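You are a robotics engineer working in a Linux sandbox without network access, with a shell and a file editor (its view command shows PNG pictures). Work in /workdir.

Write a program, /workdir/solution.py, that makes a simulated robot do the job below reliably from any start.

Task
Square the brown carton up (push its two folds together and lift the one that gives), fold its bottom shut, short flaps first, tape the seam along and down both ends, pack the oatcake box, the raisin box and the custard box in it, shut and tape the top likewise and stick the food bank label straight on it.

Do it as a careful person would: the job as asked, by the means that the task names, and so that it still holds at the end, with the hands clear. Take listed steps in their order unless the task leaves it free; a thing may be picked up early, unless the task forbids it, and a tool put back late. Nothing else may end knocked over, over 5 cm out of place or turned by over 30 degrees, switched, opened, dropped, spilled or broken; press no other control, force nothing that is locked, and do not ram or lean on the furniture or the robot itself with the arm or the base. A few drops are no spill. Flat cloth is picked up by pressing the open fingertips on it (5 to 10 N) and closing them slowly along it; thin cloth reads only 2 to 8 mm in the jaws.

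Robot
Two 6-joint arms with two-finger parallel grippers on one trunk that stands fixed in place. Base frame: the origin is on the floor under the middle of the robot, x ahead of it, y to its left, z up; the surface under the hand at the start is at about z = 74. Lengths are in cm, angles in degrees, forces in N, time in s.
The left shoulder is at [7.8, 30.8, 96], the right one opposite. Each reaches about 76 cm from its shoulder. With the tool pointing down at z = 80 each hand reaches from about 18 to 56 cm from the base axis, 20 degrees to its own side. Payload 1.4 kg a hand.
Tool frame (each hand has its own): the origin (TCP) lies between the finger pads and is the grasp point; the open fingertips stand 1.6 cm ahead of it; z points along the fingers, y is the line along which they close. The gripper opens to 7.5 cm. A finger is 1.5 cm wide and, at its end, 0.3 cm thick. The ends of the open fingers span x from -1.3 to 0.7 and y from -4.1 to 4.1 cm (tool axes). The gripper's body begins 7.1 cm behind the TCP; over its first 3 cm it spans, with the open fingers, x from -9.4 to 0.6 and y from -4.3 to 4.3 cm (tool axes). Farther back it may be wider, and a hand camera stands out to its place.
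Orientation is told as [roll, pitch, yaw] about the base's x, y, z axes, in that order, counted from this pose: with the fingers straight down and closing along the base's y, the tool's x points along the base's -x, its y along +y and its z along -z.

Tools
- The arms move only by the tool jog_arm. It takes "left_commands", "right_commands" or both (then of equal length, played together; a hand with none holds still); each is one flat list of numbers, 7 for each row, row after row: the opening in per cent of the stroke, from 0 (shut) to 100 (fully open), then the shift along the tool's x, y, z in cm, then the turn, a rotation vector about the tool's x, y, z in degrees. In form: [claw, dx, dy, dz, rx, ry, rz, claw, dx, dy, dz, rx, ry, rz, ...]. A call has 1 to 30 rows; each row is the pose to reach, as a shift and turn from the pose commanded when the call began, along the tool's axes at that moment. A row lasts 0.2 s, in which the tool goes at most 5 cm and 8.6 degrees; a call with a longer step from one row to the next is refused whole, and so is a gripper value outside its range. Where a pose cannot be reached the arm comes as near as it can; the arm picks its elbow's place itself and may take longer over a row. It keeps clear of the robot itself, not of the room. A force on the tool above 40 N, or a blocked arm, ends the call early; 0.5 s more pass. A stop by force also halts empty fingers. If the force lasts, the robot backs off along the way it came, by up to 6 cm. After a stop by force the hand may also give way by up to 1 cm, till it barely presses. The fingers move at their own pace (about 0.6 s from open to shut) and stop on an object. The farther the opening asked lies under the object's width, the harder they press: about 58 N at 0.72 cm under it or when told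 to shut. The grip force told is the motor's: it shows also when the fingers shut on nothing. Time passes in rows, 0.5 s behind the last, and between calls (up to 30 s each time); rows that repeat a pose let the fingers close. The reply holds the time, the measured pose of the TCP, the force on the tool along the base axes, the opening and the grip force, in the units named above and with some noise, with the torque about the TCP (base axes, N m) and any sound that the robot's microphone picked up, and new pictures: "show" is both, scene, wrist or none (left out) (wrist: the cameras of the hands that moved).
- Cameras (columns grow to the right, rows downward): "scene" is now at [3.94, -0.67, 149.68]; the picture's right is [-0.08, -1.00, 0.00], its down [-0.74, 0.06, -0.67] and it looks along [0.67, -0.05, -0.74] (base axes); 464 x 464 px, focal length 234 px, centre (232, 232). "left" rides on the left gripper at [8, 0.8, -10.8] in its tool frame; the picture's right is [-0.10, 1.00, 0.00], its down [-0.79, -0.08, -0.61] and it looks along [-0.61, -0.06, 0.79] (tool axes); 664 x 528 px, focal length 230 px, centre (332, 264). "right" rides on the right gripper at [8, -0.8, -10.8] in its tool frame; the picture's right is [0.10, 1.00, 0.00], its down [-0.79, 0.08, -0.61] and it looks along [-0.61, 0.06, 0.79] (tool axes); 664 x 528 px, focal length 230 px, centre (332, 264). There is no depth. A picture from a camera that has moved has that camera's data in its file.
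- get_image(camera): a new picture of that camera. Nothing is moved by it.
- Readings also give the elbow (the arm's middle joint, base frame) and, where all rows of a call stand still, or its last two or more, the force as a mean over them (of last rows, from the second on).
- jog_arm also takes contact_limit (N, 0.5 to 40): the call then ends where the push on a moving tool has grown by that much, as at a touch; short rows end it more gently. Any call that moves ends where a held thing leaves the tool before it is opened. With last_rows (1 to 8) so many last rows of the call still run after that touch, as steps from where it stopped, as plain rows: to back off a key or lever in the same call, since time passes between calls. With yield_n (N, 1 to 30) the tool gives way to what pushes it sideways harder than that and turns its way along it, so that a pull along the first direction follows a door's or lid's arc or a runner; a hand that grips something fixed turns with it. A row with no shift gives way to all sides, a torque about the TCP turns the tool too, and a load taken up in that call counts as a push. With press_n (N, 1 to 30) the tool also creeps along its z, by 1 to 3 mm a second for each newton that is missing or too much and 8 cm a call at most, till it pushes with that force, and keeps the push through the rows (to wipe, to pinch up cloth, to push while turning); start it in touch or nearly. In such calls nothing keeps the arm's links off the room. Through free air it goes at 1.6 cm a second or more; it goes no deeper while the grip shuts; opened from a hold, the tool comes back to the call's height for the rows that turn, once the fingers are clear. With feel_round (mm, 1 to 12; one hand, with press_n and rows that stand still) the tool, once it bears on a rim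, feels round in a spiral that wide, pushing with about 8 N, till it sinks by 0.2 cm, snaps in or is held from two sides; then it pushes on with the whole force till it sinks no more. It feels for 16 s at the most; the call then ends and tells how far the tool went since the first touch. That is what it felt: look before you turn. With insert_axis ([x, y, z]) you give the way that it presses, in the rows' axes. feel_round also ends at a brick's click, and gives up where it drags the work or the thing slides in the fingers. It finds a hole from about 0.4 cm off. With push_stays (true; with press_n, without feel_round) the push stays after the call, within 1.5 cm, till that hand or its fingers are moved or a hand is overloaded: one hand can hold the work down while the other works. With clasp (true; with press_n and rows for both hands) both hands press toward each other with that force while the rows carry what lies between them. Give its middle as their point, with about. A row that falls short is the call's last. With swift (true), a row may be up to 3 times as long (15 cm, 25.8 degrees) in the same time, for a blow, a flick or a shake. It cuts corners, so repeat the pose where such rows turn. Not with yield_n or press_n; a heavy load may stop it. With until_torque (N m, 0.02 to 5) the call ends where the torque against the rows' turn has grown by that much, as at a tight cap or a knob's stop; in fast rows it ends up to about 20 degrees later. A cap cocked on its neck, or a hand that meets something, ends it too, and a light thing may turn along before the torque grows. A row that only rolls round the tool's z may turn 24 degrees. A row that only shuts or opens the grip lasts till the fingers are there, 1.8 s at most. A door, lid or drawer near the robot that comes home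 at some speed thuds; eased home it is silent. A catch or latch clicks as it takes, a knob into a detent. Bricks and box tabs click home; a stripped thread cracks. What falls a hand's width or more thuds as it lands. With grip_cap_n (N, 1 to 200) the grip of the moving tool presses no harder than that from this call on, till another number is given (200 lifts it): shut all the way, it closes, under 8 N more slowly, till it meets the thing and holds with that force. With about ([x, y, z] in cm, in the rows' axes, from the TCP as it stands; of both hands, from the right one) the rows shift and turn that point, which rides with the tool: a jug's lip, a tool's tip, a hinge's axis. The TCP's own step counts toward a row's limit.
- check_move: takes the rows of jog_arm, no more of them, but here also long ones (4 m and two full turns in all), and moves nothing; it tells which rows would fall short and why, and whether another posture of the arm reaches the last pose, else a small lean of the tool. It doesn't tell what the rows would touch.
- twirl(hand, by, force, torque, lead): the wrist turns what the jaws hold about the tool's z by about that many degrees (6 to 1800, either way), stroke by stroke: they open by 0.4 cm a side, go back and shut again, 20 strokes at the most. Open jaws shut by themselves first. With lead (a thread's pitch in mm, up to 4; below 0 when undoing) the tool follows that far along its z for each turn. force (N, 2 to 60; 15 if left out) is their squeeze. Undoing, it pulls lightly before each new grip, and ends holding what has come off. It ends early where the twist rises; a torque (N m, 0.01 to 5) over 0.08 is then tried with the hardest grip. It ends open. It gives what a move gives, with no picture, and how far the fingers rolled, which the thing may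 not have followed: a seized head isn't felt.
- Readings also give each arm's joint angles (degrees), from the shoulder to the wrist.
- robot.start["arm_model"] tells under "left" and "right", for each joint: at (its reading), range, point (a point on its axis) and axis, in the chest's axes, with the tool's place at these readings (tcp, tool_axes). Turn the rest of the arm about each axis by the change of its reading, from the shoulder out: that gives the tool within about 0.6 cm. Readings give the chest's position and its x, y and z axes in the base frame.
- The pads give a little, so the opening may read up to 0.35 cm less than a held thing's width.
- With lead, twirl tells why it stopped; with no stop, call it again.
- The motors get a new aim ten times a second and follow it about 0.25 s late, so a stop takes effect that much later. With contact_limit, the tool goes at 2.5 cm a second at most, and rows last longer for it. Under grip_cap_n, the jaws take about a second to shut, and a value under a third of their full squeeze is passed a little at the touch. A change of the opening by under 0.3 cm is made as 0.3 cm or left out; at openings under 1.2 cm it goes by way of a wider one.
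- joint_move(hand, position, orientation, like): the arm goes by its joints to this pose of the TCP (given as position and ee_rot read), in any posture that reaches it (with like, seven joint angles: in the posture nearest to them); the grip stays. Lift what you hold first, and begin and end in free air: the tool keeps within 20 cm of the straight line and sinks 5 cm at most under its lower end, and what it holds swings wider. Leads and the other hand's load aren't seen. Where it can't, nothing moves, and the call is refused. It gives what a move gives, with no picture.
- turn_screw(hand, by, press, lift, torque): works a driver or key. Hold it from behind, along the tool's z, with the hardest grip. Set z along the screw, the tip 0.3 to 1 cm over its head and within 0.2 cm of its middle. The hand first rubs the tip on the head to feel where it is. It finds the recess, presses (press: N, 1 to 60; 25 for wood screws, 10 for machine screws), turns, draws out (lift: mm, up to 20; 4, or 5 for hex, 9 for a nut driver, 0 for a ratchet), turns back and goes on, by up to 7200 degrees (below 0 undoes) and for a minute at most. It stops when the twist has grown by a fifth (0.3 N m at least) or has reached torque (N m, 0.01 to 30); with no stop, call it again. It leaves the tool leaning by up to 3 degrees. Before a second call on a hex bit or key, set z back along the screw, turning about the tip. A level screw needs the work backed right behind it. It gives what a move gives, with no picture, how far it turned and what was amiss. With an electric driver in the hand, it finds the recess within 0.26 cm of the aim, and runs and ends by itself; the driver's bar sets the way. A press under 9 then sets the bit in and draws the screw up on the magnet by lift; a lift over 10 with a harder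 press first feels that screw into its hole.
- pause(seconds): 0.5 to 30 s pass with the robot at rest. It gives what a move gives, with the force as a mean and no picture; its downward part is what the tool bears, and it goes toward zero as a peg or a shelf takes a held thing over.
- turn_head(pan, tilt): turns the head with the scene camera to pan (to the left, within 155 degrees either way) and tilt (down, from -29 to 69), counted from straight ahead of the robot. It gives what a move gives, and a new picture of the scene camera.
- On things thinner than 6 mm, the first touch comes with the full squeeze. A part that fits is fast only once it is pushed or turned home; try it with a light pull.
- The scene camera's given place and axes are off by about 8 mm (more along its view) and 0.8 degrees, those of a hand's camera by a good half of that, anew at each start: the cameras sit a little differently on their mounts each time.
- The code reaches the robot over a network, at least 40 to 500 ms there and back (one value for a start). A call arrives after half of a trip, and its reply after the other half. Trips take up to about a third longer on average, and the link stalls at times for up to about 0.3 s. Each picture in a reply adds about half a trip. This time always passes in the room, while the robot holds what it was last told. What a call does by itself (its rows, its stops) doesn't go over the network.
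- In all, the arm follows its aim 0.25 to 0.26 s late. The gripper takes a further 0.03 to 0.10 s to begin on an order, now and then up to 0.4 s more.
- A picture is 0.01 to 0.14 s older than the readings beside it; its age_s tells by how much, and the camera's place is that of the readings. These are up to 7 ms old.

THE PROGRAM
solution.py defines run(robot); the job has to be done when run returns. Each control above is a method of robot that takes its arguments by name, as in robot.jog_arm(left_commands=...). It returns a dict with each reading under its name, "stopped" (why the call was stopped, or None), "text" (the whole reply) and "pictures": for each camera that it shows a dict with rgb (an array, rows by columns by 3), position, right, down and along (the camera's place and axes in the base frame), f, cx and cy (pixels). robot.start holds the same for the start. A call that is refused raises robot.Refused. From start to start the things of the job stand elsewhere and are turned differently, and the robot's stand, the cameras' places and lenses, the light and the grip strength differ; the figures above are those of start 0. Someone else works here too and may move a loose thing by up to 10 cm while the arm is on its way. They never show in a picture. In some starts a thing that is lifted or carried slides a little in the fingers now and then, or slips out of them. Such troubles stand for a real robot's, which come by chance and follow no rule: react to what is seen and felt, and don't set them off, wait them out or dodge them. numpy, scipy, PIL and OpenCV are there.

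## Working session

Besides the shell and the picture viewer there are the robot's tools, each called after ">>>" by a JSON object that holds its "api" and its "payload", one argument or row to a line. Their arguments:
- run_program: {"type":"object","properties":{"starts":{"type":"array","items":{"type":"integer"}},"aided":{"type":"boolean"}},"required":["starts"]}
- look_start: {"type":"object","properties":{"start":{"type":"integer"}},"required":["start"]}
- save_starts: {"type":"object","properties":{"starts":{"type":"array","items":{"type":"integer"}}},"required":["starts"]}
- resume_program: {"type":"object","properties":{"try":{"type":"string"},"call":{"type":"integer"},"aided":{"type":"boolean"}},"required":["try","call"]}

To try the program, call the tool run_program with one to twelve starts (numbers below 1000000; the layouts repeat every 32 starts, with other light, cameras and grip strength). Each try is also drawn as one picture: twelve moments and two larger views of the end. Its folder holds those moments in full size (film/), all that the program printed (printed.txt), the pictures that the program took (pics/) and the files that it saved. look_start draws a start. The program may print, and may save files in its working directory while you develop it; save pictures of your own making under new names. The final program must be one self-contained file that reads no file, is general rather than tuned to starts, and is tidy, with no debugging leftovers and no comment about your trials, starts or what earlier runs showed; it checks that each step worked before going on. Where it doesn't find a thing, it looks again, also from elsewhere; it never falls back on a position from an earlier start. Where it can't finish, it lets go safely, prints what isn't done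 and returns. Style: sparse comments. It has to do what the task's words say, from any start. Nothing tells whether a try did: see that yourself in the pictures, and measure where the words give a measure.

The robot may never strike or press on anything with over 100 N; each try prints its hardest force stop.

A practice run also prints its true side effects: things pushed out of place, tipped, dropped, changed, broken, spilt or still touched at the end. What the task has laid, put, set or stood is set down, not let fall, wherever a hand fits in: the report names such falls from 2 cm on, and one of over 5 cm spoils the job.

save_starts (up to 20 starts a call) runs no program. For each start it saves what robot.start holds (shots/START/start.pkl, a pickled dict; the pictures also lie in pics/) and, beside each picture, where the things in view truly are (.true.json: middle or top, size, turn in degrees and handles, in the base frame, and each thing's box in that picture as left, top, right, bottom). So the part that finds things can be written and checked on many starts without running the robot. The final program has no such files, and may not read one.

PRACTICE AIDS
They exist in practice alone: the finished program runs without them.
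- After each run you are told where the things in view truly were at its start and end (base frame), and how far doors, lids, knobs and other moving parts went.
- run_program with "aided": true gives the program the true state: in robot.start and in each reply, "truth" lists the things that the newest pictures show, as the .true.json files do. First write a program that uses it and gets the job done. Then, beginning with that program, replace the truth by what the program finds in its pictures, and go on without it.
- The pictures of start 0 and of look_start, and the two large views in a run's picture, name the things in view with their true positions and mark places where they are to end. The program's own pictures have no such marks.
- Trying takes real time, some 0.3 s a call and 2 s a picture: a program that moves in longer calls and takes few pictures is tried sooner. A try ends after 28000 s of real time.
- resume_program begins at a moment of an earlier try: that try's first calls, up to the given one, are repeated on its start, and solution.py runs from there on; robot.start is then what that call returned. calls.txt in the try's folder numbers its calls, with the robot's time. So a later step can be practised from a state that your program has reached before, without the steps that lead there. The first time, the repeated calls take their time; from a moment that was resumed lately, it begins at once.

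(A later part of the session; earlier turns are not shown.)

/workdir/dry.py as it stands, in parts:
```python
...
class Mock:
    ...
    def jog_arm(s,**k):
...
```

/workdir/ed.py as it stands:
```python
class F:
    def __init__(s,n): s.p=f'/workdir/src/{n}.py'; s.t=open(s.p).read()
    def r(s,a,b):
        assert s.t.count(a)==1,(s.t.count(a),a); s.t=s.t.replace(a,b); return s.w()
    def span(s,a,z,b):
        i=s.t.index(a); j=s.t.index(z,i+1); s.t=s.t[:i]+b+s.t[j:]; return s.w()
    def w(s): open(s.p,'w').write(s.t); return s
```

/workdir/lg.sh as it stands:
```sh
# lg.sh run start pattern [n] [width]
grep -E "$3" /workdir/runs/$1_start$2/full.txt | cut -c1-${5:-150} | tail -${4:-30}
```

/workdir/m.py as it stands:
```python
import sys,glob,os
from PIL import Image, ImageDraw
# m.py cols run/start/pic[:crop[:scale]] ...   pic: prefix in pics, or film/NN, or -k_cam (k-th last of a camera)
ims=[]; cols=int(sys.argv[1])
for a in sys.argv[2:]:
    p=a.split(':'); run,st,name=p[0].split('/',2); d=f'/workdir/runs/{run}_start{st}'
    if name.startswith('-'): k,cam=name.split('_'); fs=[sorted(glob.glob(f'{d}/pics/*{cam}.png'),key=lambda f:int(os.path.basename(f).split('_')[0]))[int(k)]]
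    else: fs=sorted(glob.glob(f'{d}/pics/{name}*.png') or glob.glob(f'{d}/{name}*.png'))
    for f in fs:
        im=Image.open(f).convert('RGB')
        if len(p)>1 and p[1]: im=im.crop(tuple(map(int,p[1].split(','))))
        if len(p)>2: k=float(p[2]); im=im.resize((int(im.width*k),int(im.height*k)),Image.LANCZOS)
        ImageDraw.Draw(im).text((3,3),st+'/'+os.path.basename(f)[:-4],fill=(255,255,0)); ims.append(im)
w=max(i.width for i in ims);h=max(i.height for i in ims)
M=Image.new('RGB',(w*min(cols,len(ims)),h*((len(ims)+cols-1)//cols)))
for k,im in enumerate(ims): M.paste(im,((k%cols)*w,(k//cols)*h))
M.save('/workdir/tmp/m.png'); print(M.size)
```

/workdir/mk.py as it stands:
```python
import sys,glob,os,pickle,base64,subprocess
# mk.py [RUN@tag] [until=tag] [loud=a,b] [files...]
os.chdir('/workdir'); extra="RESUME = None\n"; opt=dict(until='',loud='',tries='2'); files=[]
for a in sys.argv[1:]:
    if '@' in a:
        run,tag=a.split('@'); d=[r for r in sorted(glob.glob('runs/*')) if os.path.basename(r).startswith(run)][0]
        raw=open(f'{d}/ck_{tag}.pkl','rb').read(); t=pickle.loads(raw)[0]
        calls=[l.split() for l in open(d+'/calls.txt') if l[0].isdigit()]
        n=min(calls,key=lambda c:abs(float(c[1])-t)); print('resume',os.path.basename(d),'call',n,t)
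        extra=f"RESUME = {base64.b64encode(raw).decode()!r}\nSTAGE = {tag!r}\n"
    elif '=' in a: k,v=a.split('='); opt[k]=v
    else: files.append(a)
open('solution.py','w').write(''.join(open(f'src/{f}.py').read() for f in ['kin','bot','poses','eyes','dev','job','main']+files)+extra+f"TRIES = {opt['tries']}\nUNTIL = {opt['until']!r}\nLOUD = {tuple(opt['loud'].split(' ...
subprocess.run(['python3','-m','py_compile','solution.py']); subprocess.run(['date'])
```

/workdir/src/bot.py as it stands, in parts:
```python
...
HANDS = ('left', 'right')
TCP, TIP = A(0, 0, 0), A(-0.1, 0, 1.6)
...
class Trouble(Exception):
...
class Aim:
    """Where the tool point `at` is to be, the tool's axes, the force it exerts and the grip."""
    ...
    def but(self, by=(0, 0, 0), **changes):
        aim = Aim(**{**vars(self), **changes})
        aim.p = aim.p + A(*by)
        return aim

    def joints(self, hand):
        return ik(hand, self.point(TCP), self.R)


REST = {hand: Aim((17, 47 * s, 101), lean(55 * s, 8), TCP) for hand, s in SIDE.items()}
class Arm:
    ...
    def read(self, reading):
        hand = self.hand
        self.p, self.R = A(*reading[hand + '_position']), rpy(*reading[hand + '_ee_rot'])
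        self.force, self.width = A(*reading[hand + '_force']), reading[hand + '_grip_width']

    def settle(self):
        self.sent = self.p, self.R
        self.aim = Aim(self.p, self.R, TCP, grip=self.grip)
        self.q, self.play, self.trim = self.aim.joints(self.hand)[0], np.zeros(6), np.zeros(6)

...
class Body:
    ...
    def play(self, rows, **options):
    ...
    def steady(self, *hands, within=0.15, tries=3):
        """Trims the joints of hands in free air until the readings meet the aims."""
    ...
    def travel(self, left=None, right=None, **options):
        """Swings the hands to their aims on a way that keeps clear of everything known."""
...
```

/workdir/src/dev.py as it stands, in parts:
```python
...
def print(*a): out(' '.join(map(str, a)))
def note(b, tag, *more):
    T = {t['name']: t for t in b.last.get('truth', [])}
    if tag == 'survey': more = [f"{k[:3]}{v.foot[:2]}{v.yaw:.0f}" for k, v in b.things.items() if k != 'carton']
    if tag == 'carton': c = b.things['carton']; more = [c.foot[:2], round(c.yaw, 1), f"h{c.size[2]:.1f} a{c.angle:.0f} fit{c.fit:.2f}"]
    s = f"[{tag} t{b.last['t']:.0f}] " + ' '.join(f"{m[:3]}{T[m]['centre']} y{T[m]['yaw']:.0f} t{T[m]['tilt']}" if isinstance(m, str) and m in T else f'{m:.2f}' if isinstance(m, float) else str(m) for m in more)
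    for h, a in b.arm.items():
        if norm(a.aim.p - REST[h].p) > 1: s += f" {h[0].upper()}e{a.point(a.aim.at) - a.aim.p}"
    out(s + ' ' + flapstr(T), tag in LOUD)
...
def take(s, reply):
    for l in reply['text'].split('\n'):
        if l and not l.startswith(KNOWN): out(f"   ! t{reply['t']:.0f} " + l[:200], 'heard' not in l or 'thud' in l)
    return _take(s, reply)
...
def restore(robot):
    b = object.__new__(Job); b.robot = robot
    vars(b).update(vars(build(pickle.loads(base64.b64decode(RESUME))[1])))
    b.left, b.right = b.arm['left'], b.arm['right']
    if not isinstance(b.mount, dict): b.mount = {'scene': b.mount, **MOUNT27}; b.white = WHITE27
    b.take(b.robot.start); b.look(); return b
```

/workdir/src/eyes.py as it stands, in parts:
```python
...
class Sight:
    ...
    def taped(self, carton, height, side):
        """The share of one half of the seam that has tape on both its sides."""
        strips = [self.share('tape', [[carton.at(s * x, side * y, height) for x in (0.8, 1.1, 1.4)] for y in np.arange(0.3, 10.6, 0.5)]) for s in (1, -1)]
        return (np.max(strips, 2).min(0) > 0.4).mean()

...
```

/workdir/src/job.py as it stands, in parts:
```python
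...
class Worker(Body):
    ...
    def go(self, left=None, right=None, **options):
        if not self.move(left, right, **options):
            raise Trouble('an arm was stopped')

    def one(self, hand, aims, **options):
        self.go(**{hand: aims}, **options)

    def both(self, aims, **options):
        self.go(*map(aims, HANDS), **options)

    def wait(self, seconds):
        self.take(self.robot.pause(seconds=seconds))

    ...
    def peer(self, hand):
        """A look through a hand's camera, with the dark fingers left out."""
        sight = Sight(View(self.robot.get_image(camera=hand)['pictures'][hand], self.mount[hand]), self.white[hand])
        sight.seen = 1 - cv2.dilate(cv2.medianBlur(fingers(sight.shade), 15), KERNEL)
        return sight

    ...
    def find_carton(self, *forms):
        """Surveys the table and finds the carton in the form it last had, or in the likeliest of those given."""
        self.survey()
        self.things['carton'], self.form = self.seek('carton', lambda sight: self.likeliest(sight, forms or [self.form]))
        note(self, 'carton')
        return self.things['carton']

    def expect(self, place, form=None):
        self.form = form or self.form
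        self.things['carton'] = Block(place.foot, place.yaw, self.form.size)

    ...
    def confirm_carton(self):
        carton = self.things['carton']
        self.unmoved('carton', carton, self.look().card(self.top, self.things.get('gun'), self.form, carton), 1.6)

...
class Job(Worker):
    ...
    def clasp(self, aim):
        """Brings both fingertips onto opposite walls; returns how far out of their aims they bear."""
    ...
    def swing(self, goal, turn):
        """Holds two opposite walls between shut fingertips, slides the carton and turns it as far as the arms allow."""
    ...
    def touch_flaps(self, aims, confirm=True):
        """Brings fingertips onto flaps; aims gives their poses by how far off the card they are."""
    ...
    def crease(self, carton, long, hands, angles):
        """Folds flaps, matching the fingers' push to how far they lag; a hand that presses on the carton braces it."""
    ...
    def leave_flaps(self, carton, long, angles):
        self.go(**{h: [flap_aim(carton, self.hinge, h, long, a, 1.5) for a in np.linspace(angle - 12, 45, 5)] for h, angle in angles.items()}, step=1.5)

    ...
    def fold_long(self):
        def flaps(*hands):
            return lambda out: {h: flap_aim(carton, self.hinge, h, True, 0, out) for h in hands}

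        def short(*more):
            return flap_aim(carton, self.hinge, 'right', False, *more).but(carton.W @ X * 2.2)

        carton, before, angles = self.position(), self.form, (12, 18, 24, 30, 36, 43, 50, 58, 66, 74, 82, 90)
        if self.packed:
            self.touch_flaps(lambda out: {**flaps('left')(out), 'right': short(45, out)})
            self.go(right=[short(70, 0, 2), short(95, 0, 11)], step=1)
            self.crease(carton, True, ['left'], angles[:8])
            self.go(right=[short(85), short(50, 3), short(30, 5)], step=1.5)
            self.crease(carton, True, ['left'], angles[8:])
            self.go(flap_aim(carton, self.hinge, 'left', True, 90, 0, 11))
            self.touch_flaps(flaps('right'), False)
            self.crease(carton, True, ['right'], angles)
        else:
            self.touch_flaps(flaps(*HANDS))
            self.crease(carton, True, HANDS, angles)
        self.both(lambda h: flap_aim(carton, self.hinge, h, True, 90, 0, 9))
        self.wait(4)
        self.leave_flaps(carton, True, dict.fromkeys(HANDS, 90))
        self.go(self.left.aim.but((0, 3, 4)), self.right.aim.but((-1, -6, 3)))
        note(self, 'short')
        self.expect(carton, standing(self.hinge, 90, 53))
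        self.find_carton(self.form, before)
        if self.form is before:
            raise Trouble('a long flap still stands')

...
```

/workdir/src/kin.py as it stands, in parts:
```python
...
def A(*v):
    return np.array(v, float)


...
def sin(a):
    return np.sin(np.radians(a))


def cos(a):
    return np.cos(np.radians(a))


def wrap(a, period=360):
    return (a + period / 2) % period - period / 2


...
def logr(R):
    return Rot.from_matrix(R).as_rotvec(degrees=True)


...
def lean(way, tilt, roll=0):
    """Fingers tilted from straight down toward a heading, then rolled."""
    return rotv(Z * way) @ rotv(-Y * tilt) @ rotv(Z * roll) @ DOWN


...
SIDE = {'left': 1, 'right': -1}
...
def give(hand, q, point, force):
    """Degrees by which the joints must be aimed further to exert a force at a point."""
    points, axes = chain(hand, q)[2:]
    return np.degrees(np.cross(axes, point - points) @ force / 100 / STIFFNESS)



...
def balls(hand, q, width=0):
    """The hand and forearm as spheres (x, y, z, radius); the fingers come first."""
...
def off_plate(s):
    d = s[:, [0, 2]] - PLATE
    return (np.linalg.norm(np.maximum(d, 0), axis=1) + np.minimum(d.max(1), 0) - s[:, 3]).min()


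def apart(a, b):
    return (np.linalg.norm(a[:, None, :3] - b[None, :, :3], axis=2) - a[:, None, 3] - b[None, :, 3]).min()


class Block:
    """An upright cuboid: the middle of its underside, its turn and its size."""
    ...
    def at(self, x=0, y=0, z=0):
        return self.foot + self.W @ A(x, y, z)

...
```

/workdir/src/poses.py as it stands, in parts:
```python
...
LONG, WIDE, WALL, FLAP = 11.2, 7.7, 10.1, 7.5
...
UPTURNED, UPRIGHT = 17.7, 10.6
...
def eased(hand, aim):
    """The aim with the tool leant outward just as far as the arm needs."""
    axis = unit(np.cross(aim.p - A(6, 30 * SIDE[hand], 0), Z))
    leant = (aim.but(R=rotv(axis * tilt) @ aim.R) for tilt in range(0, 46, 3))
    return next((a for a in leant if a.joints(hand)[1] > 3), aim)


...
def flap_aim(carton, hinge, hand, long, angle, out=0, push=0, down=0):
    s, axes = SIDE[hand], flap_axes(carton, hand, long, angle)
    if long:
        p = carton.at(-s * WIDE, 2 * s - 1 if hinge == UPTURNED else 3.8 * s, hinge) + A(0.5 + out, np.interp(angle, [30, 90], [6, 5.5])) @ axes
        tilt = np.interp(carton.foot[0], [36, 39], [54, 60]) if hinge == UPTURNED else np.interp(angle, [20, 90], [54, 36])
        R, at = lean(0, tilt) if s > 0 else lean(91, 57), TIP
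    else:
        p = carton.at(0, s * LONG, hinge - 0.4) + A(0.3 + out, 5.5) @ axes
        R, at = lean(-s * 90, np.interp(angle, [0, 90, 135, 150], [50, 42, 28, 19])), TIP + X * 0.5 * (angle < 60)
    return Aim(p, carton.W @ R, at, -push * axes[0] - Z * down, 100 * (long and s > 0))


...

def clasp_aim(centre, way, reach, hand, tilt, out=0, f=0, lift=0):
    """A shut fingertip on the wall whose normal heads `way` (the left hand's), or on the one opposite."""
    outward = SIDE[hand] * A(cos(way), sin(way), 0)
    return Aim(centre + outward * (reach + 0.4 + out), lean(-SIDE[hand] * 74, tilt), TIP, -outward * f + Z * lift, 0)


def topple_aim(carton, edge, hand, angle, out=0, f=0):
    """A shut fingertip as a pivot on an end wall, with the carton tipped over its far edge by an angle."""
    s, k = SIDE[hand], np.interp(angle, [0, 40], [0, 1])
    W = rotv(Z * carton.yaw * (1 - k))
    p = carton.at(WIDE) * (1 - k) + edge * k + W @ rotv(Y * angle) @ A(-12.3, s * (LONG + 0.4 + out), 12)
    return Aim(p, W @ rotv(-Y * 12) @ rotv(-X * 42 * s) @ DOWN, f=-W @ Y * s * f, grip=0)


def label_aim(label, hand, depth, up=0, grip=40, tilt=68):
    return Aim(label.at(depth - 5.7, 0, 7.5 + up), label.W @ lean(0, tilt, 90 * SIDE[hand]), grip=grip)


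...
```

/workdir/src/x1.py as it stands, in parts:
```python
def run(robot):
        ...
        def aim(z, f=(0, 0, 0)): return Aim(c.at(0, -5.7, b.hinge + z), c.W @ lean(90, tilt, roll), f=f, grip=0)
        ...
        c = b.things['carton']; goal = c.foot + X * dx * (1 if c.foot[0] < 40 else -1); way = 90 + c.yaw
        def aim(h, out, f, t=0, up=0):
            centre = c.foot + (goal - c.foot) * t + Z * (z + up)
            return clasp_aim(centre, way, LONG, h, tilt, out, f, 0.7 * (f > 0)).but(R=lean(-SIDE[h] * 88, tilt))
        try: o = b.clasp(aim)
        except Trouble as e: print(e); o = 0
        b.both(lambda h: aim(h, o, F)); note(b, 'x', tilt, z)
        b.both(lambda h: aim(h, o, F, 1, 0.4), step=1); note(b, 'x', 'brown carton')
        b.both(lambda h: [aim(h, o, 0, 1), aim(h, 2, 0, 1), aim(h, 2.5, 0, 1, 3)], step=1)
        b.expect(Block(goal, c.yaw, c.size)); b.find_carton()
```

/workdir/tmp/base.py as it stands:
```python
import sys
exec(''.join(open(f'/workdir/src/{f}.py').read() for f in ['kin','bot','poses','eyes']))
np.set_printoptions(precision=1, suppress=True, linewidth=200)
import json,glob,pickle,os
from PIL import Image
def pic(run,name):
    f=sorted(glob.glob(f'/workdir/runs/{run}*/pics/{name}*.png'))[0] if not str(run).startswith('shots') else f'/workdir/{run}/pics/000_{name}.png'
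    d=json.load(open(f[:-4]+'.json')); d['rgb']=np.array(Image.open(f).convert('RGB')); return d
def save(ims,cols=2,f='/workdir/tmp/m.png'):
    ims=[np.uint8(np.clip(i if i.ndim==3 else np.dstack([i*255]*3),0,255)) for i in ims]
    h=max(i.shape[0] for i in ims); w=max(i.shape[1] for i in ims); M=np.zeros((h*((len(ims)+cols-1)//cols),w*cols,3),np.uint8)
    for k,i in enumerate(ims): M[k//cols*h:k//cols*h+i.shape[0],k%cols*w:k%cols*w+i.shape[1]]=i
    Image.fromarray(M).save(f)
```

```bash
cd /workdir && python3 - <<'E'
from ed import F
p=F('poses')
p.r("2 * s - 1 if hinge == UPTURNED else 3.8 * s, hinge)","2 * s - 1 - (hinge == UPRIGHT), hinge)")
p.r("np.interp(angle, [20, 90], [54, 36])","np.interp(angle, [30, 58, 90], [54, 50, 34])")
p.span("def clasp_aim","def topple_aim",'''def clasp_aim(centre, way, reach, hand, tilt, out=0, f=0, lead=0):
    """A shut fingertip on the wall whose normal heads `way` (the left hand's), or on the one opposite."""
    outward = SIDE[hand] * A(cos(way), sin(way), 0)
    p = centre + outward * (reach + 0.4 + out) + np.cross(Z, outward) * lead
    return Aim(p, lean(-SIDE[hand] * 74, tilt), f=-outward * f, grip=0)


def shove_aim(carton, hand, way, out=0):
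    """A shut fingertip by the end of the near wall (way 1) or the far one (way -1)."""
    s = SIDE[hand]
    return Aim(carton.at(-way * (WIDE + 0.5 + out), s * 8.3, 7.5), carton.W @ lean(-s * (90 - 6 * way), 52), grip=0)


''')
j=F('job')
j.r("""            return flap_aim(carton, self.hinge, 'right', False, *more).but(carton.W @ X * 2.2)
""","""            return flap_aim(carton, self.hinge, 'right', False, *more).but(carton.W @ X * 2.6, R=carton.W @ lean(90, 32))
""")
j.span("        if self.packed:\n            self.touch_flaps","        self.go(self.left.aim.but((0, 3, 4))","""        aside = Block(carton.at(0, 5 * bool(self.packed)), carton.yaw, carton.size)
        if self.packed:
            self.touch_flaps(lambda out: {**flaps('left')(out), 'right': short(45, out)})
            self.go(right=[short(70, 0, 2), short(95, 0, 11)], step=1)
            self.crease(carton, True, ['left'], angles[:8])
            self.go(right=[short(85), short(50, 3), short(30, 5)], step=1.5)
            self.crease(carton, True, ['left'], angles[8:])
            self.leave_flaps(carton, True, {'left': 90})
            self.go([flap_aim(aside, self.hinge, 'left', True, *more) for more in ((45, 1.5), (56,), (74, 0, 3), (90, 0, 11))], step=1.2)
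            self.touch_flaps(flaps('right'), False)
            self.crease(carton, True, ['right'], angles)
        else:
            self.touch_flaps(flaps(*HANDS))
            self.crease(carton, True, HANDS, angles)
        self.go(flap_aim(aside, self.hinge, 'left', True, 90, 0, 9), flap_aim(carton, self.hinge, 'right', True, 90, 0, 9))
        self.wait(4)
        self.leave_flaps(carton, True, {'right': 90})
        self.leave_flaps(aside, True, {'left': 90})
""")
j.span("        def aim(h, out, f, t=0, up=0):\n            centre = carton.foot","    def topple",'''        def aim(h, out, f, t=0, up=0):
            centre = carton.foot + (goal - carton.foot) * t + Z * (self.hinge - 2.8 + up)
            return clasp_aim(centre, way + by * t, reach, h, 40 if carton.size[2] < self.hinge + 6 else 48, out, f, lead * (t > 0))

        carton = self.things['carton']
        pairs = [(90 + wrap(carton.yaw + offset, 180), reach) for offset, reach in ((0, LONG), (90, WIDE))]
        strokes = [(np.clip(way + turn, 45, 135) - way, way, reach) for way, reach in pairs if abs(way - 90) < 53]
        by, way, reach = min(strokes, key=lambda s: abs(turn - s[0]))
        lead, force = np.clip(by / 5, -1, 1) * (0.3 + 0.55 * len(self.packed)), 5 + 0.7 * len(self.packed)
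        out = self.clasp(aim)
        self.both(lambda h: [aim(h, out, force, t) for t in np.linspace(0, 1, 9)], step=1, hold=1)
        note(self, 'swung')
        self.both(lambda h: [aim(h, out, 0, 1), aim(h, 2, 0, 1), aim(h, 2.5, 0, 1, 3)], step=1)
        self.expect(Block(goal, carton.yaw + by, carton.size))

    def shove(self, by):
        """Pushes the carton away, or draws it nearer, by the two ends of a long wall."""
        carton, way = self.things['carton'], np.sign(by)
        goal = Block(carton.foot + X * by, 0, carton.size)
        self.travel(*(shove_aim(carton, h, way, 3).but((0, 2 * SIDE[h], 2)) for h in HANDS))
        self.confirm_carton()
        self.both(lambda h: shove_aim(carton, h, way, 1.5), step=2)
        self.steady(*HANDS)
        push = X * way * 0.5 * len(self.packed)
        self.both(lambda h: [shove_aim(place, h, way).but(f=push) for place in (carton, goal)], step=0.7, hold=1)
        self.both(lambda h: [shove_aim(goal, h, way, 1.5), shove_aim(goal, h, way, 2).but((0, 4 * SIDE[h], 3))], step=1.5)
        self.expect(goal)

    def position(self, place=None, taped_end=False):
        """Brings the standing carton square onto its place; if asked, with its taped end to the left."""
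        for _ in range(9):
            carton, goal = self.find_carton(), (place or self.spot).foot
            turn, off = -carton.yaw, carton.foot - goal
            if taped_end and self.sight.taped(carton, self.hinge + 0.3, -1) > self.sight.taped(carton, self.hinge + 0.3, 1) + 0.3:
                turn = (turn + 200) % 360 - 20 if abs(turn) < 20 else wrap(turn + 180)
            if abs(turn) > 8 or abs(off[1]) > 3:
                self.swing(goal, turn)
            elif not -1.6 < off[0] < 3:
                self.shove(-off[0])
            else:
                return carton
        raise Trouble('the carton does not come into place')

''')
E
cat > tmp/p5.py <<'E'
exec(open('/workdir/tmp/base.py').read())
def B(h,a,ask):
    q,m=a.joints(h); return balls(h,q+give(h,q,a.p,a.f)*ask,(a.grip or 0)*.075)
def sl(h,a): return f"{a.joints(h)[1]:.0f}/{min(off_plate(B(h,a,k)) for k in (0,1)):.1f}"
hinge=UPRIGHT
for cx in (33,36,39,42,48):
  c=Block((cx,-1,74),0,(15.8,22.8,18.1))
  L=flap_aim(c,hinge,'left',True,90,0,11).but(Y*5); S=flap_aim(c,hinge,'right',False,95,0,11).but(X*2.6,R=lean(90,32))
  print(cx,A(*[[apart(B('left',L,k),B('right',flap_aim(c,hinge,'right',True,*a),k)) for k in (0,1)] for a in ((30,0,7),(60,0,8),(90,0,9))]).ravel(),
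   A(*[[apart(B('left',flap_aim(c,hinge,'left',True,a,0,7),k),B('right',S,k)) for k in (0,1)] for a in (0,30,50,58)]).ravel(),
   *[sl('left',flap_aim(c,hinge,'left',True,*a)) for a in ((0,3),(30,0,8),(58,0,8),(74,0,8),(90,0,11))],'|',*[sl(h,shove_aim(c,h,w,3)) for w in (1,-1) for h in HANDS])
E
python3 tmp/p5.py
```

```text
33 [5.8 4.8 5.3 5.2 5.1 7.1] [7.1 2.8 4.3 1.8 2.7 1.  2.1 0.9] 35/2.5 37/1.2 43/-0.2 51/0.5 57/0.7 | 10/0.8 8/0.8 37/24.5 37/24.5
36 [5.9 4.8 5.3 5.2 5.1 7.3] [7.1 2.7 4.3 1.7 2.7 1.  2.1 1. ] 36/2.5 40/1.3 45/0.1 53/0.8 58/0.9 | 16/3.8 15/3.8 37/25.8 36/26.0
39 [6.  4.8 5.3 5.3 5.1 7.4] [7.1 2.7 4.3 1.6 2.7 1.1 2.1 1.1] 37/2.5 42/2.5 47/2.5 55/3.0 59/2.8 | 22/6.8 21/6.8 37/25.0 36/25.1
42 [6.1 4.8 5.3 5.4 5.1 7.5] [7.1 2.7 4.3 1.5 2.7 1.1 2.1 1.2] 40/2.5 44/4.5 49/5.3 56/5.7 58/5.4 | 29/9.7 28/9.7 36/23.4 33/23.5
48 [6.4 4.9 5.3 5.5 5.1 7.7] [7.1 3.  4.3 1.4 2.7 1.3 2.1 1.4] 44/4.8 49/9.9 53/11.1 60/11.4 56/10.9 | 43/15.7 42/15.7 -26/18.2 -26/18.3
```

```bash
cd /workdir && python3 - <<'E'
from ed import F
F('poses').r("return Aim(carton.at(-way * (WIDE + 0.5 + out), s * 8.3, 7.5), carton.W @ lean(-s * (90 - 6 * way), 52), grip=0)","return eased(hand, Aim(carton.at(-way * (WIDE + 0.5 + out), s * 8.3, 7.5), carton.W @ lean(-s * (90 - 6 * way), 52), grip=0))")
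E
python3 mk.py 081@short2 loud=taped,held,short,carton,pinch,peeled,over,laid,free,done
```

```text
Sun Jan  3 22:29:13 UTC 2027
resume 081_start27 call ['379', '695.3', 's', 'jog_arm'] 695.3
```

>>> {"api": "resume_program", "payload": {
  "try": "081_start27",
  "call": 379,
  "aided": true
}}

```text
start 27: the program ran to its end; ended at 1018 s after 185 calls; force stops 0; side effects: wj label is still touched; picture: runs/086_start27/film.png
truly, at the start (base frame, cm): brown carton middle [43.8, -4.0, 74.2], turned -91.0 degrees; oatcake box middle [36.5, 20.0, 76.0], turned -87.0 degrees; brown carton inside top [39.3, -3.9, 81.8], turned -91.0 degrees; raisin box middle [46.7, 25.9, 75.8], turned 72.0 degrees; custard box middle [58.1, 17.8, 76.1], turned 4.0 degrees; food bank label middle [69.0, 10.0, 81.5], turned -90.0 degrees; brown carton front bottom flap middle [34.9, -3.8, 74.2], turned to 0.0 degrees (shut 90.0, open 0.0); brown carton left bottom flap middle [35.3, -0.3, 74.8], turned to 0.0 degrees (shut 90.0, open 0.0); brown carton back bottom flap middle [34.7, -18.8, 75.1], turned to 0.0 degrees (shut 90.0, open 0.0); brown carton left wall middle [43.8, -0.4, 74.8], turned to 2.0 degrees (shut 90.0, open 0.0); brown carton back wall middle [43.6, -18.9, 75.1], turned to 178.0 degrees (shut 90.0, open 0.0); brown carton front top flap middle [52.6, -4.1, 74.2], turned to 0.0 degrees (shut 90.0, open 0.0); brown carton left top flap middle [52.3, -0.5, 74.8], turned to 0.0 degrees (shut 90.0, open 0.0); brown carton back top flap middle [52.5, -19.1, 75.1], turned to 0.0 degrees (shut 90.0, open 0.0); red tape gun middle [53.4, -39.6, 76.9], turned 10.0 degrees
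truly, at the end (base frame, cm): food bank label middle [26.4, 45.2, 99.8], turned 98.0 degrees
truly, parts that move: brown carton front bottom flap turns from 90 (shut) to 0 (open) degrees: 0 at the start, 0 to 90 on the way, 90 at the end; brown carton left bottom flap turns from 90 (shut) to 0 (open) degrees: 0 at the start, 0 to 0 on the way, 0 at the end; brown carton back bottom flap turns from 90 (shut) to 0 (open) degrees: 0 at the start, 0 to 90 on the way, 90 at the end; brown carton left wall turns from 90 (shut) to 0 (open) degrees: 2 at the start, 2 to 90.1 on the way, 90 at the end; brown carton back wall turns from 90 (shut) to 0 (open) degrees: 178 at the start, 89.9 to 178 on the way, 90 at the end; brown carton front top flap turns from 90 (shut) to 0 (open) degrees: 0 at the start, 0 to 90.3 on the way, 90.3 at the end; brown carton left top flap turns from 90 (shut) to 0 (open) degrees: 0 at the start, 0 to 96.8 on the way, 89.9 at the end; brown carton back top flap turns from 90 (shut) to 0 (open) degrees: 0 at the start, 0 to 90.3 on the way, 90.3 at the end
[carton t695] [38.3 -0.4] -2.30 h18.1 a-2 fit1.00 
[short t757] Le[-0.  0.1 -0.3] Re[-0.2 0. -0.2] btf=51 ftf=53 ltf=87 rtf=94
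[carton t762] [38.2 -0.5] -2.60 h15.1 a-3 fit1.00 
[carton t762] [38.3 -0.5] -2.20 h15.1 a-2 fit1.00 
[held t772] Le[0.  0.1 -0.1] rtf=94
[carton t843] [38.3 -0.5] -1.90 h10.9 a-2 fit1.00 
[taped t843] 1.00 8.10 
[carton t843] [38.3 -0.5] -1.90 h10.9 a-2 fit1.00 
[carton t866] [39.1 -0.7] 44.60 h10.9 a45 fit1.00 
[carton t886] [38.2 -2.1] -43.90 h10.9 a-44 fit1.00 
[carton t908] [38.6 -0.8] 4.90 h10.9 a5 fit1.00 
[held t916] Le[-0.1 -0.1 -0.1] rtf=94
[carton t986] [38.6 -0.8] 4.90 h10.9 a5 fit1.00 
[taped t986] 1.00 8.70 
[carton t986] [38.6 -0.8] 4.90 h10.9 a5 fit1.00 
  ! t999 stopped in row 7 (left hand): the held thing left the tool; the commanded pose is now the measured one
stick_label: an arm was stopped
[carton t1005] [38.6 -0.8] 4.90 h10.9 a5 fit1.00 
  ! t1014 left hand out of reach, approached as far as the arm can: row 9 (row 9: joint 4 at its end (1 is at the shoulder); short by 0.8 cm and 3.0 degrees)
stick_label: an arm was stopped on its way
TROUBLE label an arm was stopped on its way 1015.1
END label 1015.1
```

```bash
cd /workdir && ./lg.sh 086 27 "t(98|99|10[0-9])[0-9]" 30 190; ls runs/086_start27/pics | grep png | tail -24 | tr '\n' ' '; tail -22 runs/086_start27/calls.txt | tr '\n' ';'
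```

```text
[survey t986] fee[70.7 10. ]0 gun[48.5 -50.9]37 
[carton t986] [38.6 -0.8] 4.90 h10.9 a5 fit1.00 
[taped t986] 1.00 8.70 
[survey t986] fee[70.7 10.1]0 gun[48.5 -50.9]37 
[carton t986] [38.6 -0.8] 4.90 h10.9 a5 fit1.00 
  ! t999 stopped in row 7 (left hand): the held thing left the tool; the commanded pose is now the measured one
[survey t1005] fee[70.7 10.1]0 gun[48.4 -50.9]37 
[carton t1005] [38.6 -0.8] 4.90 h10.9 a5 fit1.00 
  ! t1014 left hand out of reach, approached as far as the arm can: row 9 (row 9: joint 4 at its end (1 is at the shoulder); short by 0.8 cm and 3.0 degrees)
540_scene.png 542_scene.png 548_scene.png 550_scene.png 559_scene.png 561_scene.png 565_right.png 575_scene.png 594_right.png 596_scene.png 597_scene.png 603_left.png 603_scene.png 604_left.png 604_scene.png 607_scene.png 608_scene.png 609_scene.png 610_scene.png 611_scene.png 612_scene.png 613_scene.png 616_scene.png 617_scene.png 543 986.6 s get_image;544 987.2 s get_image;545 991.6 s jog_arm;546 992.5 s jog_arm;547 993.3 s jog_arm;548 994.1 s jog_arm;549 994.9 s jog_arm;550 996.2 s jog_arm;551 998.7 s jog_arm;552 1000.9 s jog_arm;553 1004.9 s jog_arm;554 1005.0 s get_image;555 1006.8 s turn_head;556 1007.0 s get_image;557 1008.5 s turn_head;558 1009.9 s turn_head;559 1010.1 s get_image;560 1011.6 s turn_head;561 1014.1 s jog_arm;562 1015.1 s jog_arm;563 1015.3 s get_image;564 1018.2 s turn_head;
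```

```bash
cd /workdir && python3 m.py 3 086/27/603_left:150,100,520,400:2 086/27/604_left:150,100,520,400:2 086/27/604_scene:140,80,260,180:5 086/27/607_scene 086/27/616_scene
```

```text
(2220, 1200)
```

View /workdir/tmp/m.png

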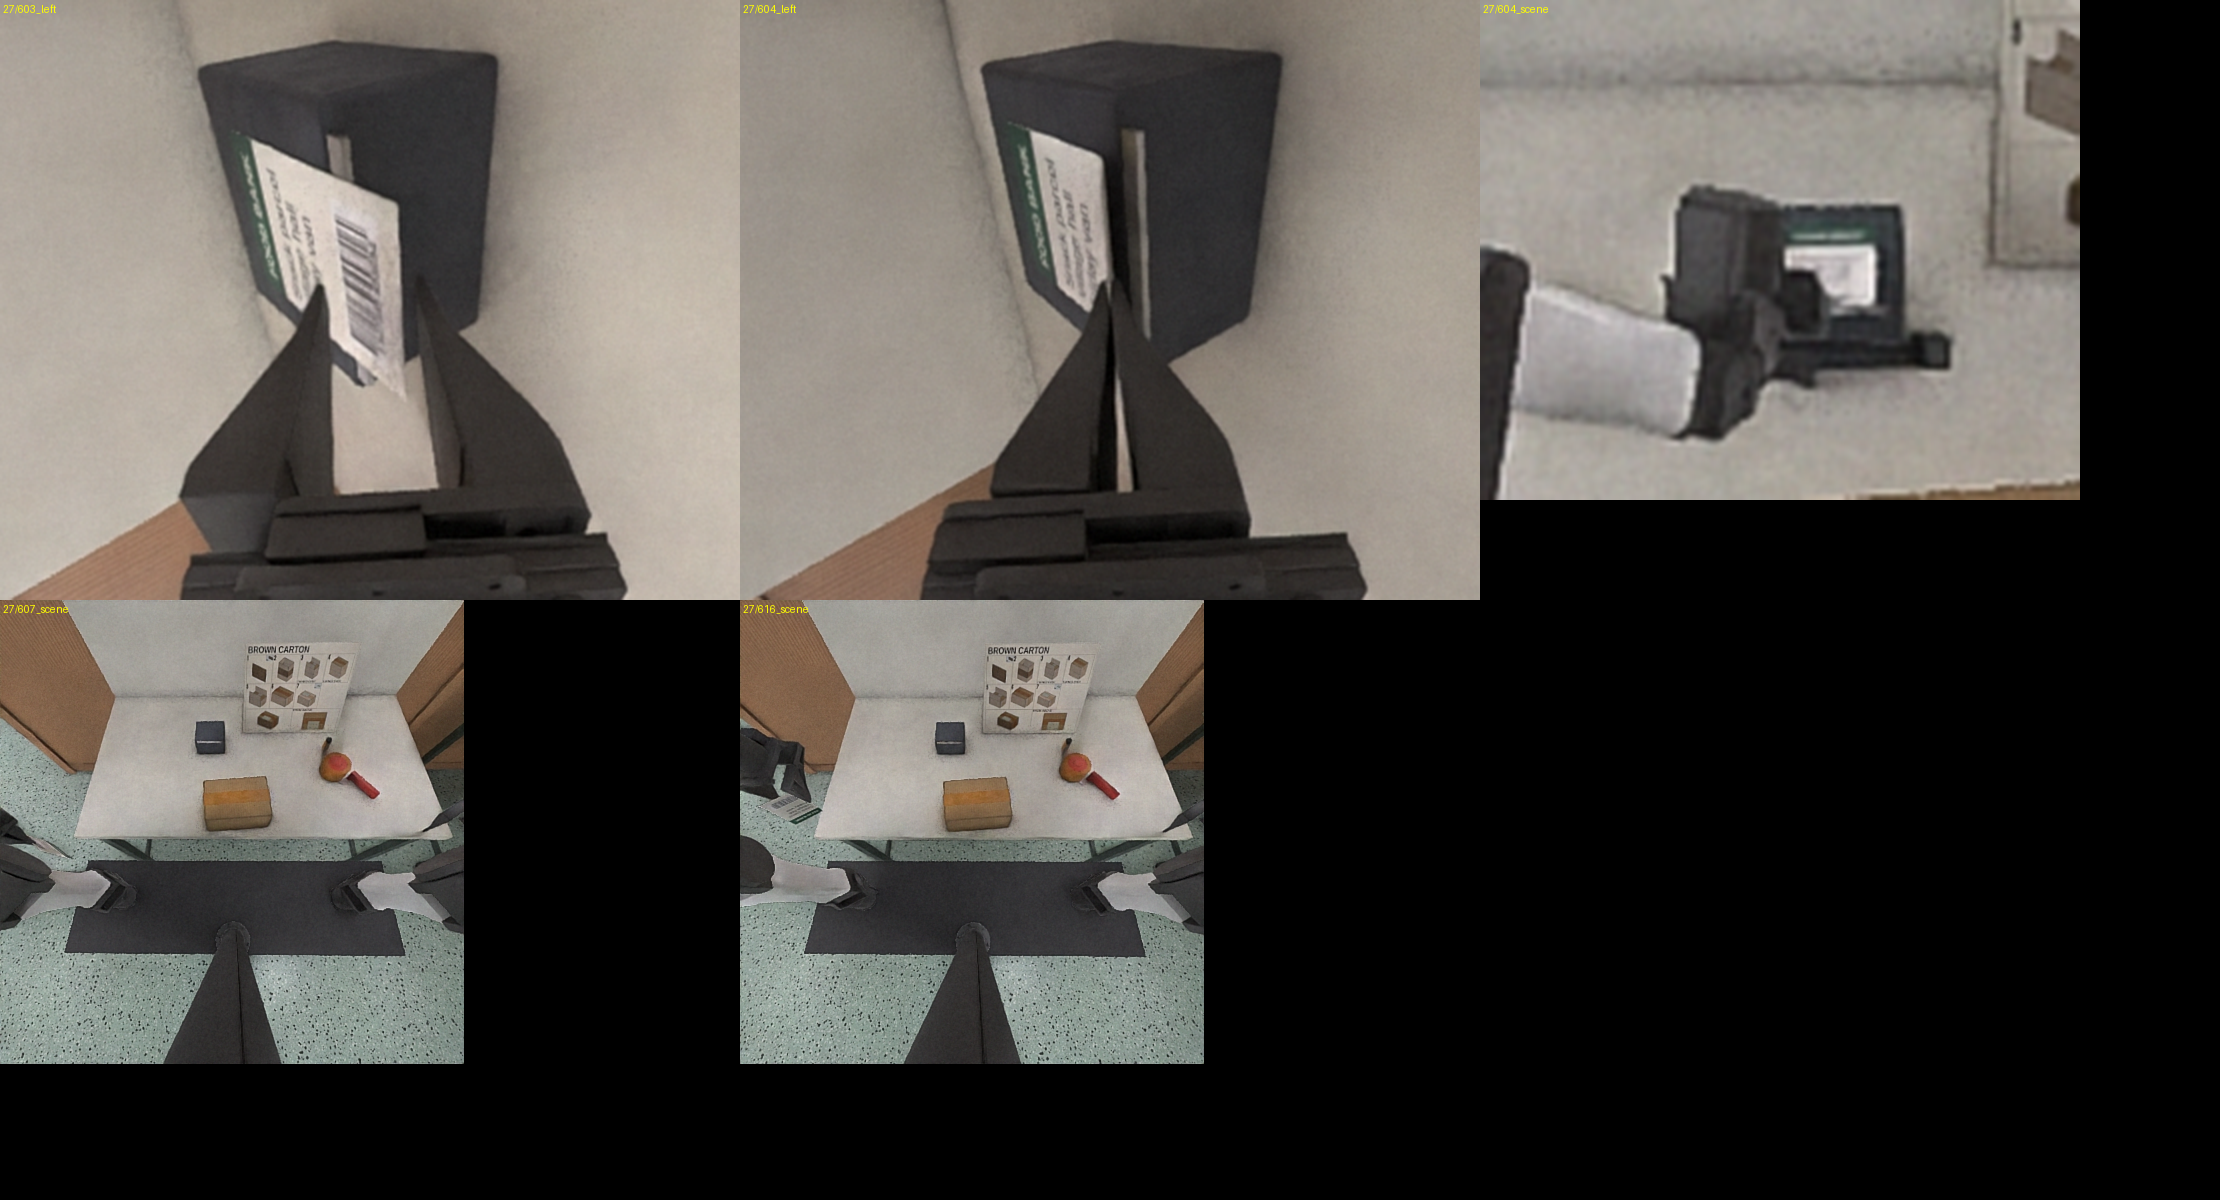

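```bash
cd /workdir && python3 - <<'E'
from ed import F
F('kin').r("from itertools import","import re\nfrom itertools import")
b=F('bot')
b.r("self.hand, self.load, self.held, self.way_out = hand, None, None, []","self.hand, self.load, self.held, self.paper, self.way_out = hand, None, None, False, []")
b.span("        for i in range(0, len(queue), 30):","    def steady",'''        for i in range(0, len(queue), 30):
            part, commands = queue[i:i + 30], {}
            for h in rows:
                p, R = self.arm[h].sent
                commands[h + '_commands'] = [float(v) for row in part for v in
                                             (row[h][2], *(R.T @ (row[h][0] - p)), *logr(R.T @ row[h][1]))]
                self.arm[h].sent = part[-1][h][:2]
            try:
                reply = self.take(self.robot.jog_arm(**commands, **options))
            except self.robot.Refused:
                reply = {'stopped': 'refused', 'text': ''}
            lost = re.search(r'row (\\d+) \\((\\w+) hand\\): the held thing left', reply['text'])
            if lost and self.arm[lost[2]].paper:
                return self.play_on(queue[i + int(lost[1]) - 1:], **options)
            if reply['stopped'] or 'out of reach' in reply['text']:
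                for h in HANDS if reply['stopped'] else rows:
                    self.arm[h].settle()
                return False
        return True

    def play_on(self, queue, **options):
        """Paper is too thin for the jaws to tell that they hold it, so such a stop means nothing."""
        rows = {h: [row.get(h, (*arm.sent, arm.grip)) for row in queue] for h, arm in self.arm.items()}
        for arm in self.arm.values():
            arm.sent = arm.p, arm.R
        return self.play(rows, **options)

''')
j=F('job')
j.r("        self.one(hand, label_aim(label, hand, 1.5, 1, 0, tilt), hold=6","        self.arm[hand].paper = True\n        self.one(hand, label_aim(label, hand, 1.5, 1, 0, tilt), hold=6")
F('dev').r("    b.take(b.robot.start)","    for a in b.arm.values(): vars(a).setdefault('paper', False)\n    b.take(b.robot.start)")
E
grep -h "stopped in" runs/*/full.txt runs/*/printed.txt | cut -c1-220 | sed 's/t[0-9]* //; s/[0-9.]\+/N/g' | sort | uniq -c | sort -rn | head -8; python3 mk.py 086@tape4 loud=pinch,peeled,over,laid,free,done tries=1
```

```text
      3 STOP stopped in row N (lefhand): the force on the tool passed its limit at N N (the readings are from after the stop); the commanded pose is now the measured one []
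      3     ! stopped in row N (lefhand): the force on the tool passed its limit at N N (the readings are from after the stop); the commanded pose is now the measured one
      2 STOP stopped in row N (righhand): the force on the tool passed its limit at N N (the readings are from after the stop); the commanded pose is now the measured one []
      2 STOP stopped in row N (lefhand): the arm was blocked (hand on the other arm); the commanded pose is now the measured one []
      2 STOP stopped in row N (lefhand): the arm was blocked (hand on something outside); the commanded pose is now the measured one []
      2   ! stopped in row N (left hand): the held thing left the tool; the commanded pose is now the measured one
      1 STOP stopped in row N (lefhand): the arm was blocked (hand on the other arm); the commanded pose is now the measured one ['left hand out of reach, approached as far as the arm can: row N (row N: the arm would meet the 
      1    ! stopped in row N (righhand): the arm was blocked (hand on something outside); the commanded pose is now the measured one
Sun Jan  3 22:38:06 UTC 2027
resume 086_start27 call ['542', '986.5', 's', 'jog_arm'] 986.5
```

>>> {"api": "resume_program", "payload": {
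  "try": "086_start27",
  "call": 542,
  "aided": true
}}

```text
start 27: the program ran to its end; ended at 1063 s after 34 calls; force stops 0; side effects: none; picture: runs/087_start27/film.png
truly, at the start (base frame, cm): brown carton middle [43.8, -4.0, 74.2], turned -91.0 degrees; oatcake box middle [36.5, 20.0, 76.0], turned -87.0 degrees; brown carton inside top [39.3, -3.9, 81.8], turned -91.0 degrees; raisin box middle [46.7, 25.9, 75.8], turned 72.0 degrees; custard box middle [58.1, 17.8, 76.1], turned 4.0 degrees; food bank label middle [69.0, 10.0, 81.5], turned -90.0 degrees; brown carton front bottom flap middle [34.9, -3.8, 74.2], turned to 0.0 degrees (shut 90.0, open 0.0); brown carton left bottom flap middle [35.3, -0.3, 74.8], turned to 0.0 degrees (shut 90.0, open 0.0); brown carton back bottom flap middle [34.7, -18.8, 75.1], turned to 0.0 degrees (shut 90.0, open 0.0); brown carton left wall middle [43.8, -0.4, 74.8], turned to 2.0 degrees (shut 90.0, open 0.0); brown carton back wall middle [43.6, -18.9, 75.1], turned to 178.0 degrees (shut 90.0, open 0.0); brown carton front top flap middle [52.6, -4.1, 74.2], turned to 0.0 degrees (shut 90.0, open 0.0); brown carton left top flap middle [52.3, -0.5, 74.8], turned to 0.0 degrees (shut 90.0, open 0.0); brown carton back top flap middle [52.5, -19.1, 75.1], turned to 0.0 degrees (shut 90.0, open 0.0); red tape gun middle [53.4, -39.6, 76.9], turned 10.0 degrees
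truly, at the end (base frame, cm): brown carton middle [46.3, -0.4, 79.2], turned -85.0 degrees; raisin box middle [34.9, 0.1, 76.4], turned 94.0 degrees; food bank label middle [38.6, -0.5, 84.5], turned -174.0 degrees
truly, parts that move: brown carton front bottom flap turns from 90 (shut) to 0 (open) degrees: 0 at the start, 0 to 90 on the way, 90 at the end; brown carton left bottom flap turns from 90 (shut) to 0 (open) degrees: 0 at the start, 0 to 89.7 on the way, 89.7 at the end; brown carton back bottom flap turns from 90 (shut) to 0 (open) degrees: 0 at the start, 0 to 90 on the way, 90 at the end; brown carton left wall turns from 90 (shut) to 0 (open) degrees: 2 at the start, 2 to 90.1 on the way, 90 at the end; brown carton back wall turns from 90 (shut) to 0 (open) degrees: 178 at the start, 89.9 to 178 on the way, 90 at the end; brown carton front top flap turns from 90 (shut) to 0 (open) degrees: 0 at the start, 0 to 90.3 on the way, 90.2 at the end; brown carton left top flap turns from 90 (shut) to 0 (open) degrees: 0 at the start, 0 to 96.8 on the way, 89.9 at the end; brown carton back top flap turns from 90 (shut) to 0 (open) degrees: 0 at the start, 0 to 90.3 on the way, 90.2 at the end
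[pinch t996] foo[69.5, 9.9, 82.8] y-90 t5 Le[0.5 -0.2 0.8] rtf=94
[peeled t999] foo[62.3, 10.3, 90.6] y-89 t47 Le[-0. -0. -0.6] rtf=94
[over t1005] foo[38.8, -2.4, 92.3] y-174 t48 Le[-0. -0.1 -0.2] rtf=94
[laid t1009] foo[38.7, -0.9, 85.6] y-174 t0 Le[0. -0.1 0.4] rtf=94
[free t1025] foo[38.6, -0.6, 84.5] y-174 t0 Le[-0.  0. -0.2] Re[-0.2 -0.2 -0.1] rtf=94
[done t1047] foo[38.6, -0.5, 84.5] y-174 t0 
END stow 1062.8
```

View /workdir/runs/087_start27/film.png

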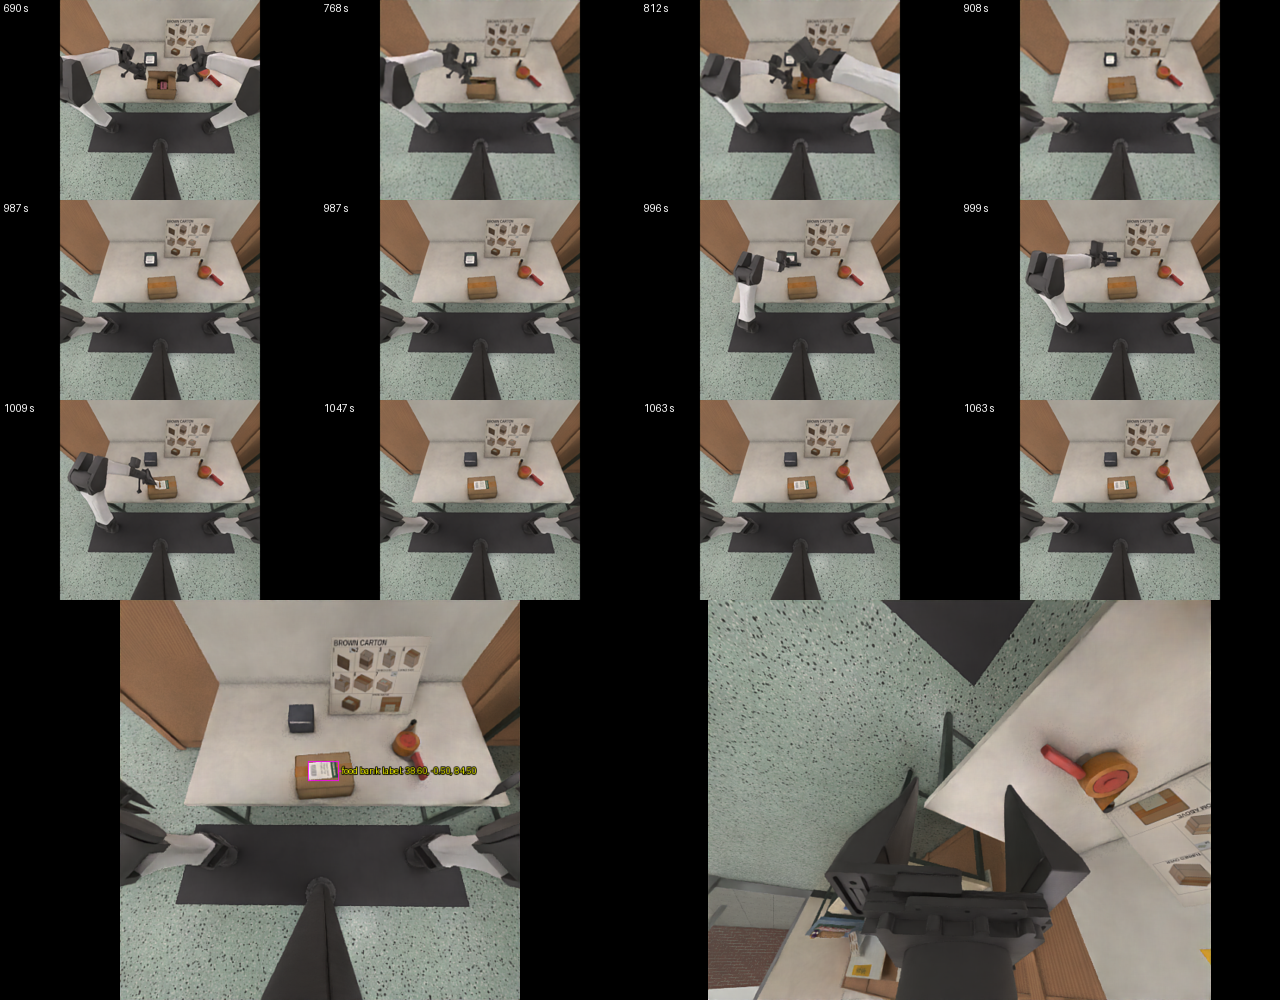

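```bash
cd /workdir && ./lg.sh 087 27 "!|survey" 30 190; ls runs/087_start27/pics | grep png | tail -24 | tr '\n' ' '
```

```text
[survey t986] fee[70.7 10. ]0 gun[48.6 -50.9]38 
[survey t1047] fee[70.7 10. ]0 gun[48.4 -50.9]37 
[survey t1047] fee[70.7 10. ]0 gun[48.4 -50.9]36 
[survey t1063] fee[70.7 10. ]0 gun[45. -43.8]7 
[survey t1063] fee[70.7 10. ]0 gun[45. -43.8]7 
601_scene.png 602_scene.png 606_left.png 606_scene.png 607_left.png 607_scene.png 608_left.png 608_scene.png 609_left.png 609_scene.png 613_left.png 613_scene.png 623_scene.png 624_scene.png 626_right.png 633_scene.png 634_scene.png 
```

```bash
cd /workdir && cp -r src src_bak3 && ls tmp | head -80 | tr '\n' ' '; cat > src/x1.py <<'E'

def run(robot):
    b = restore(robot)
    b.travel(right=Aim((60, -26, 100), lean(0, 112), TCP, grip=100)); b.peer('right')
    b.travel(right=Aim((64, -26, 88), lean(0, 80), TCP, grip=100)); b.peer('right')
    c = b.things['carton']
    b.travel(right=Aim(c.at(0, -12, 16), lean(90, 45), TCP, grip=100)); b.peer('right')
    b.travel(Aim(c.at(0, 12, 16), lean(-90, 45), TCP, grip=100), REST['right']); b.peer('left')
E
python3 mk.py 087@stow x1
```

```text
base.py body.py body2.py bodyP.pkl bx.py ck_creased.pkl ck_gun.pkl ck_held.pkl ck_laid.pkl ck_lift.pkl ck_near.pkl ck_out.pkl ck_pin.pkl ck_pinch.pkl ck_short.pkl ck_square.pkl ck_stand.pkl ck_top.pkl d1.py dryall.txt flip.py flip2.py fr.py full.txt g1.py g2.py gk.py gm.py hv.py lay.py lay0.png lay1.png lay2.py log.pkl m.png m2.png mont.py p1.py p2.py p3.py p4.py p5.py pin.py r1.py sp.py t1.py t2.py t3.py t4.py t5.py t6.py vt.py w1.py w2.py w3.py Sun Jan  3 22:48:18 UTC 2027
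resume 087_start27 call ['574', '1062.8', 's', 'jog_arm'] 1062.8
```

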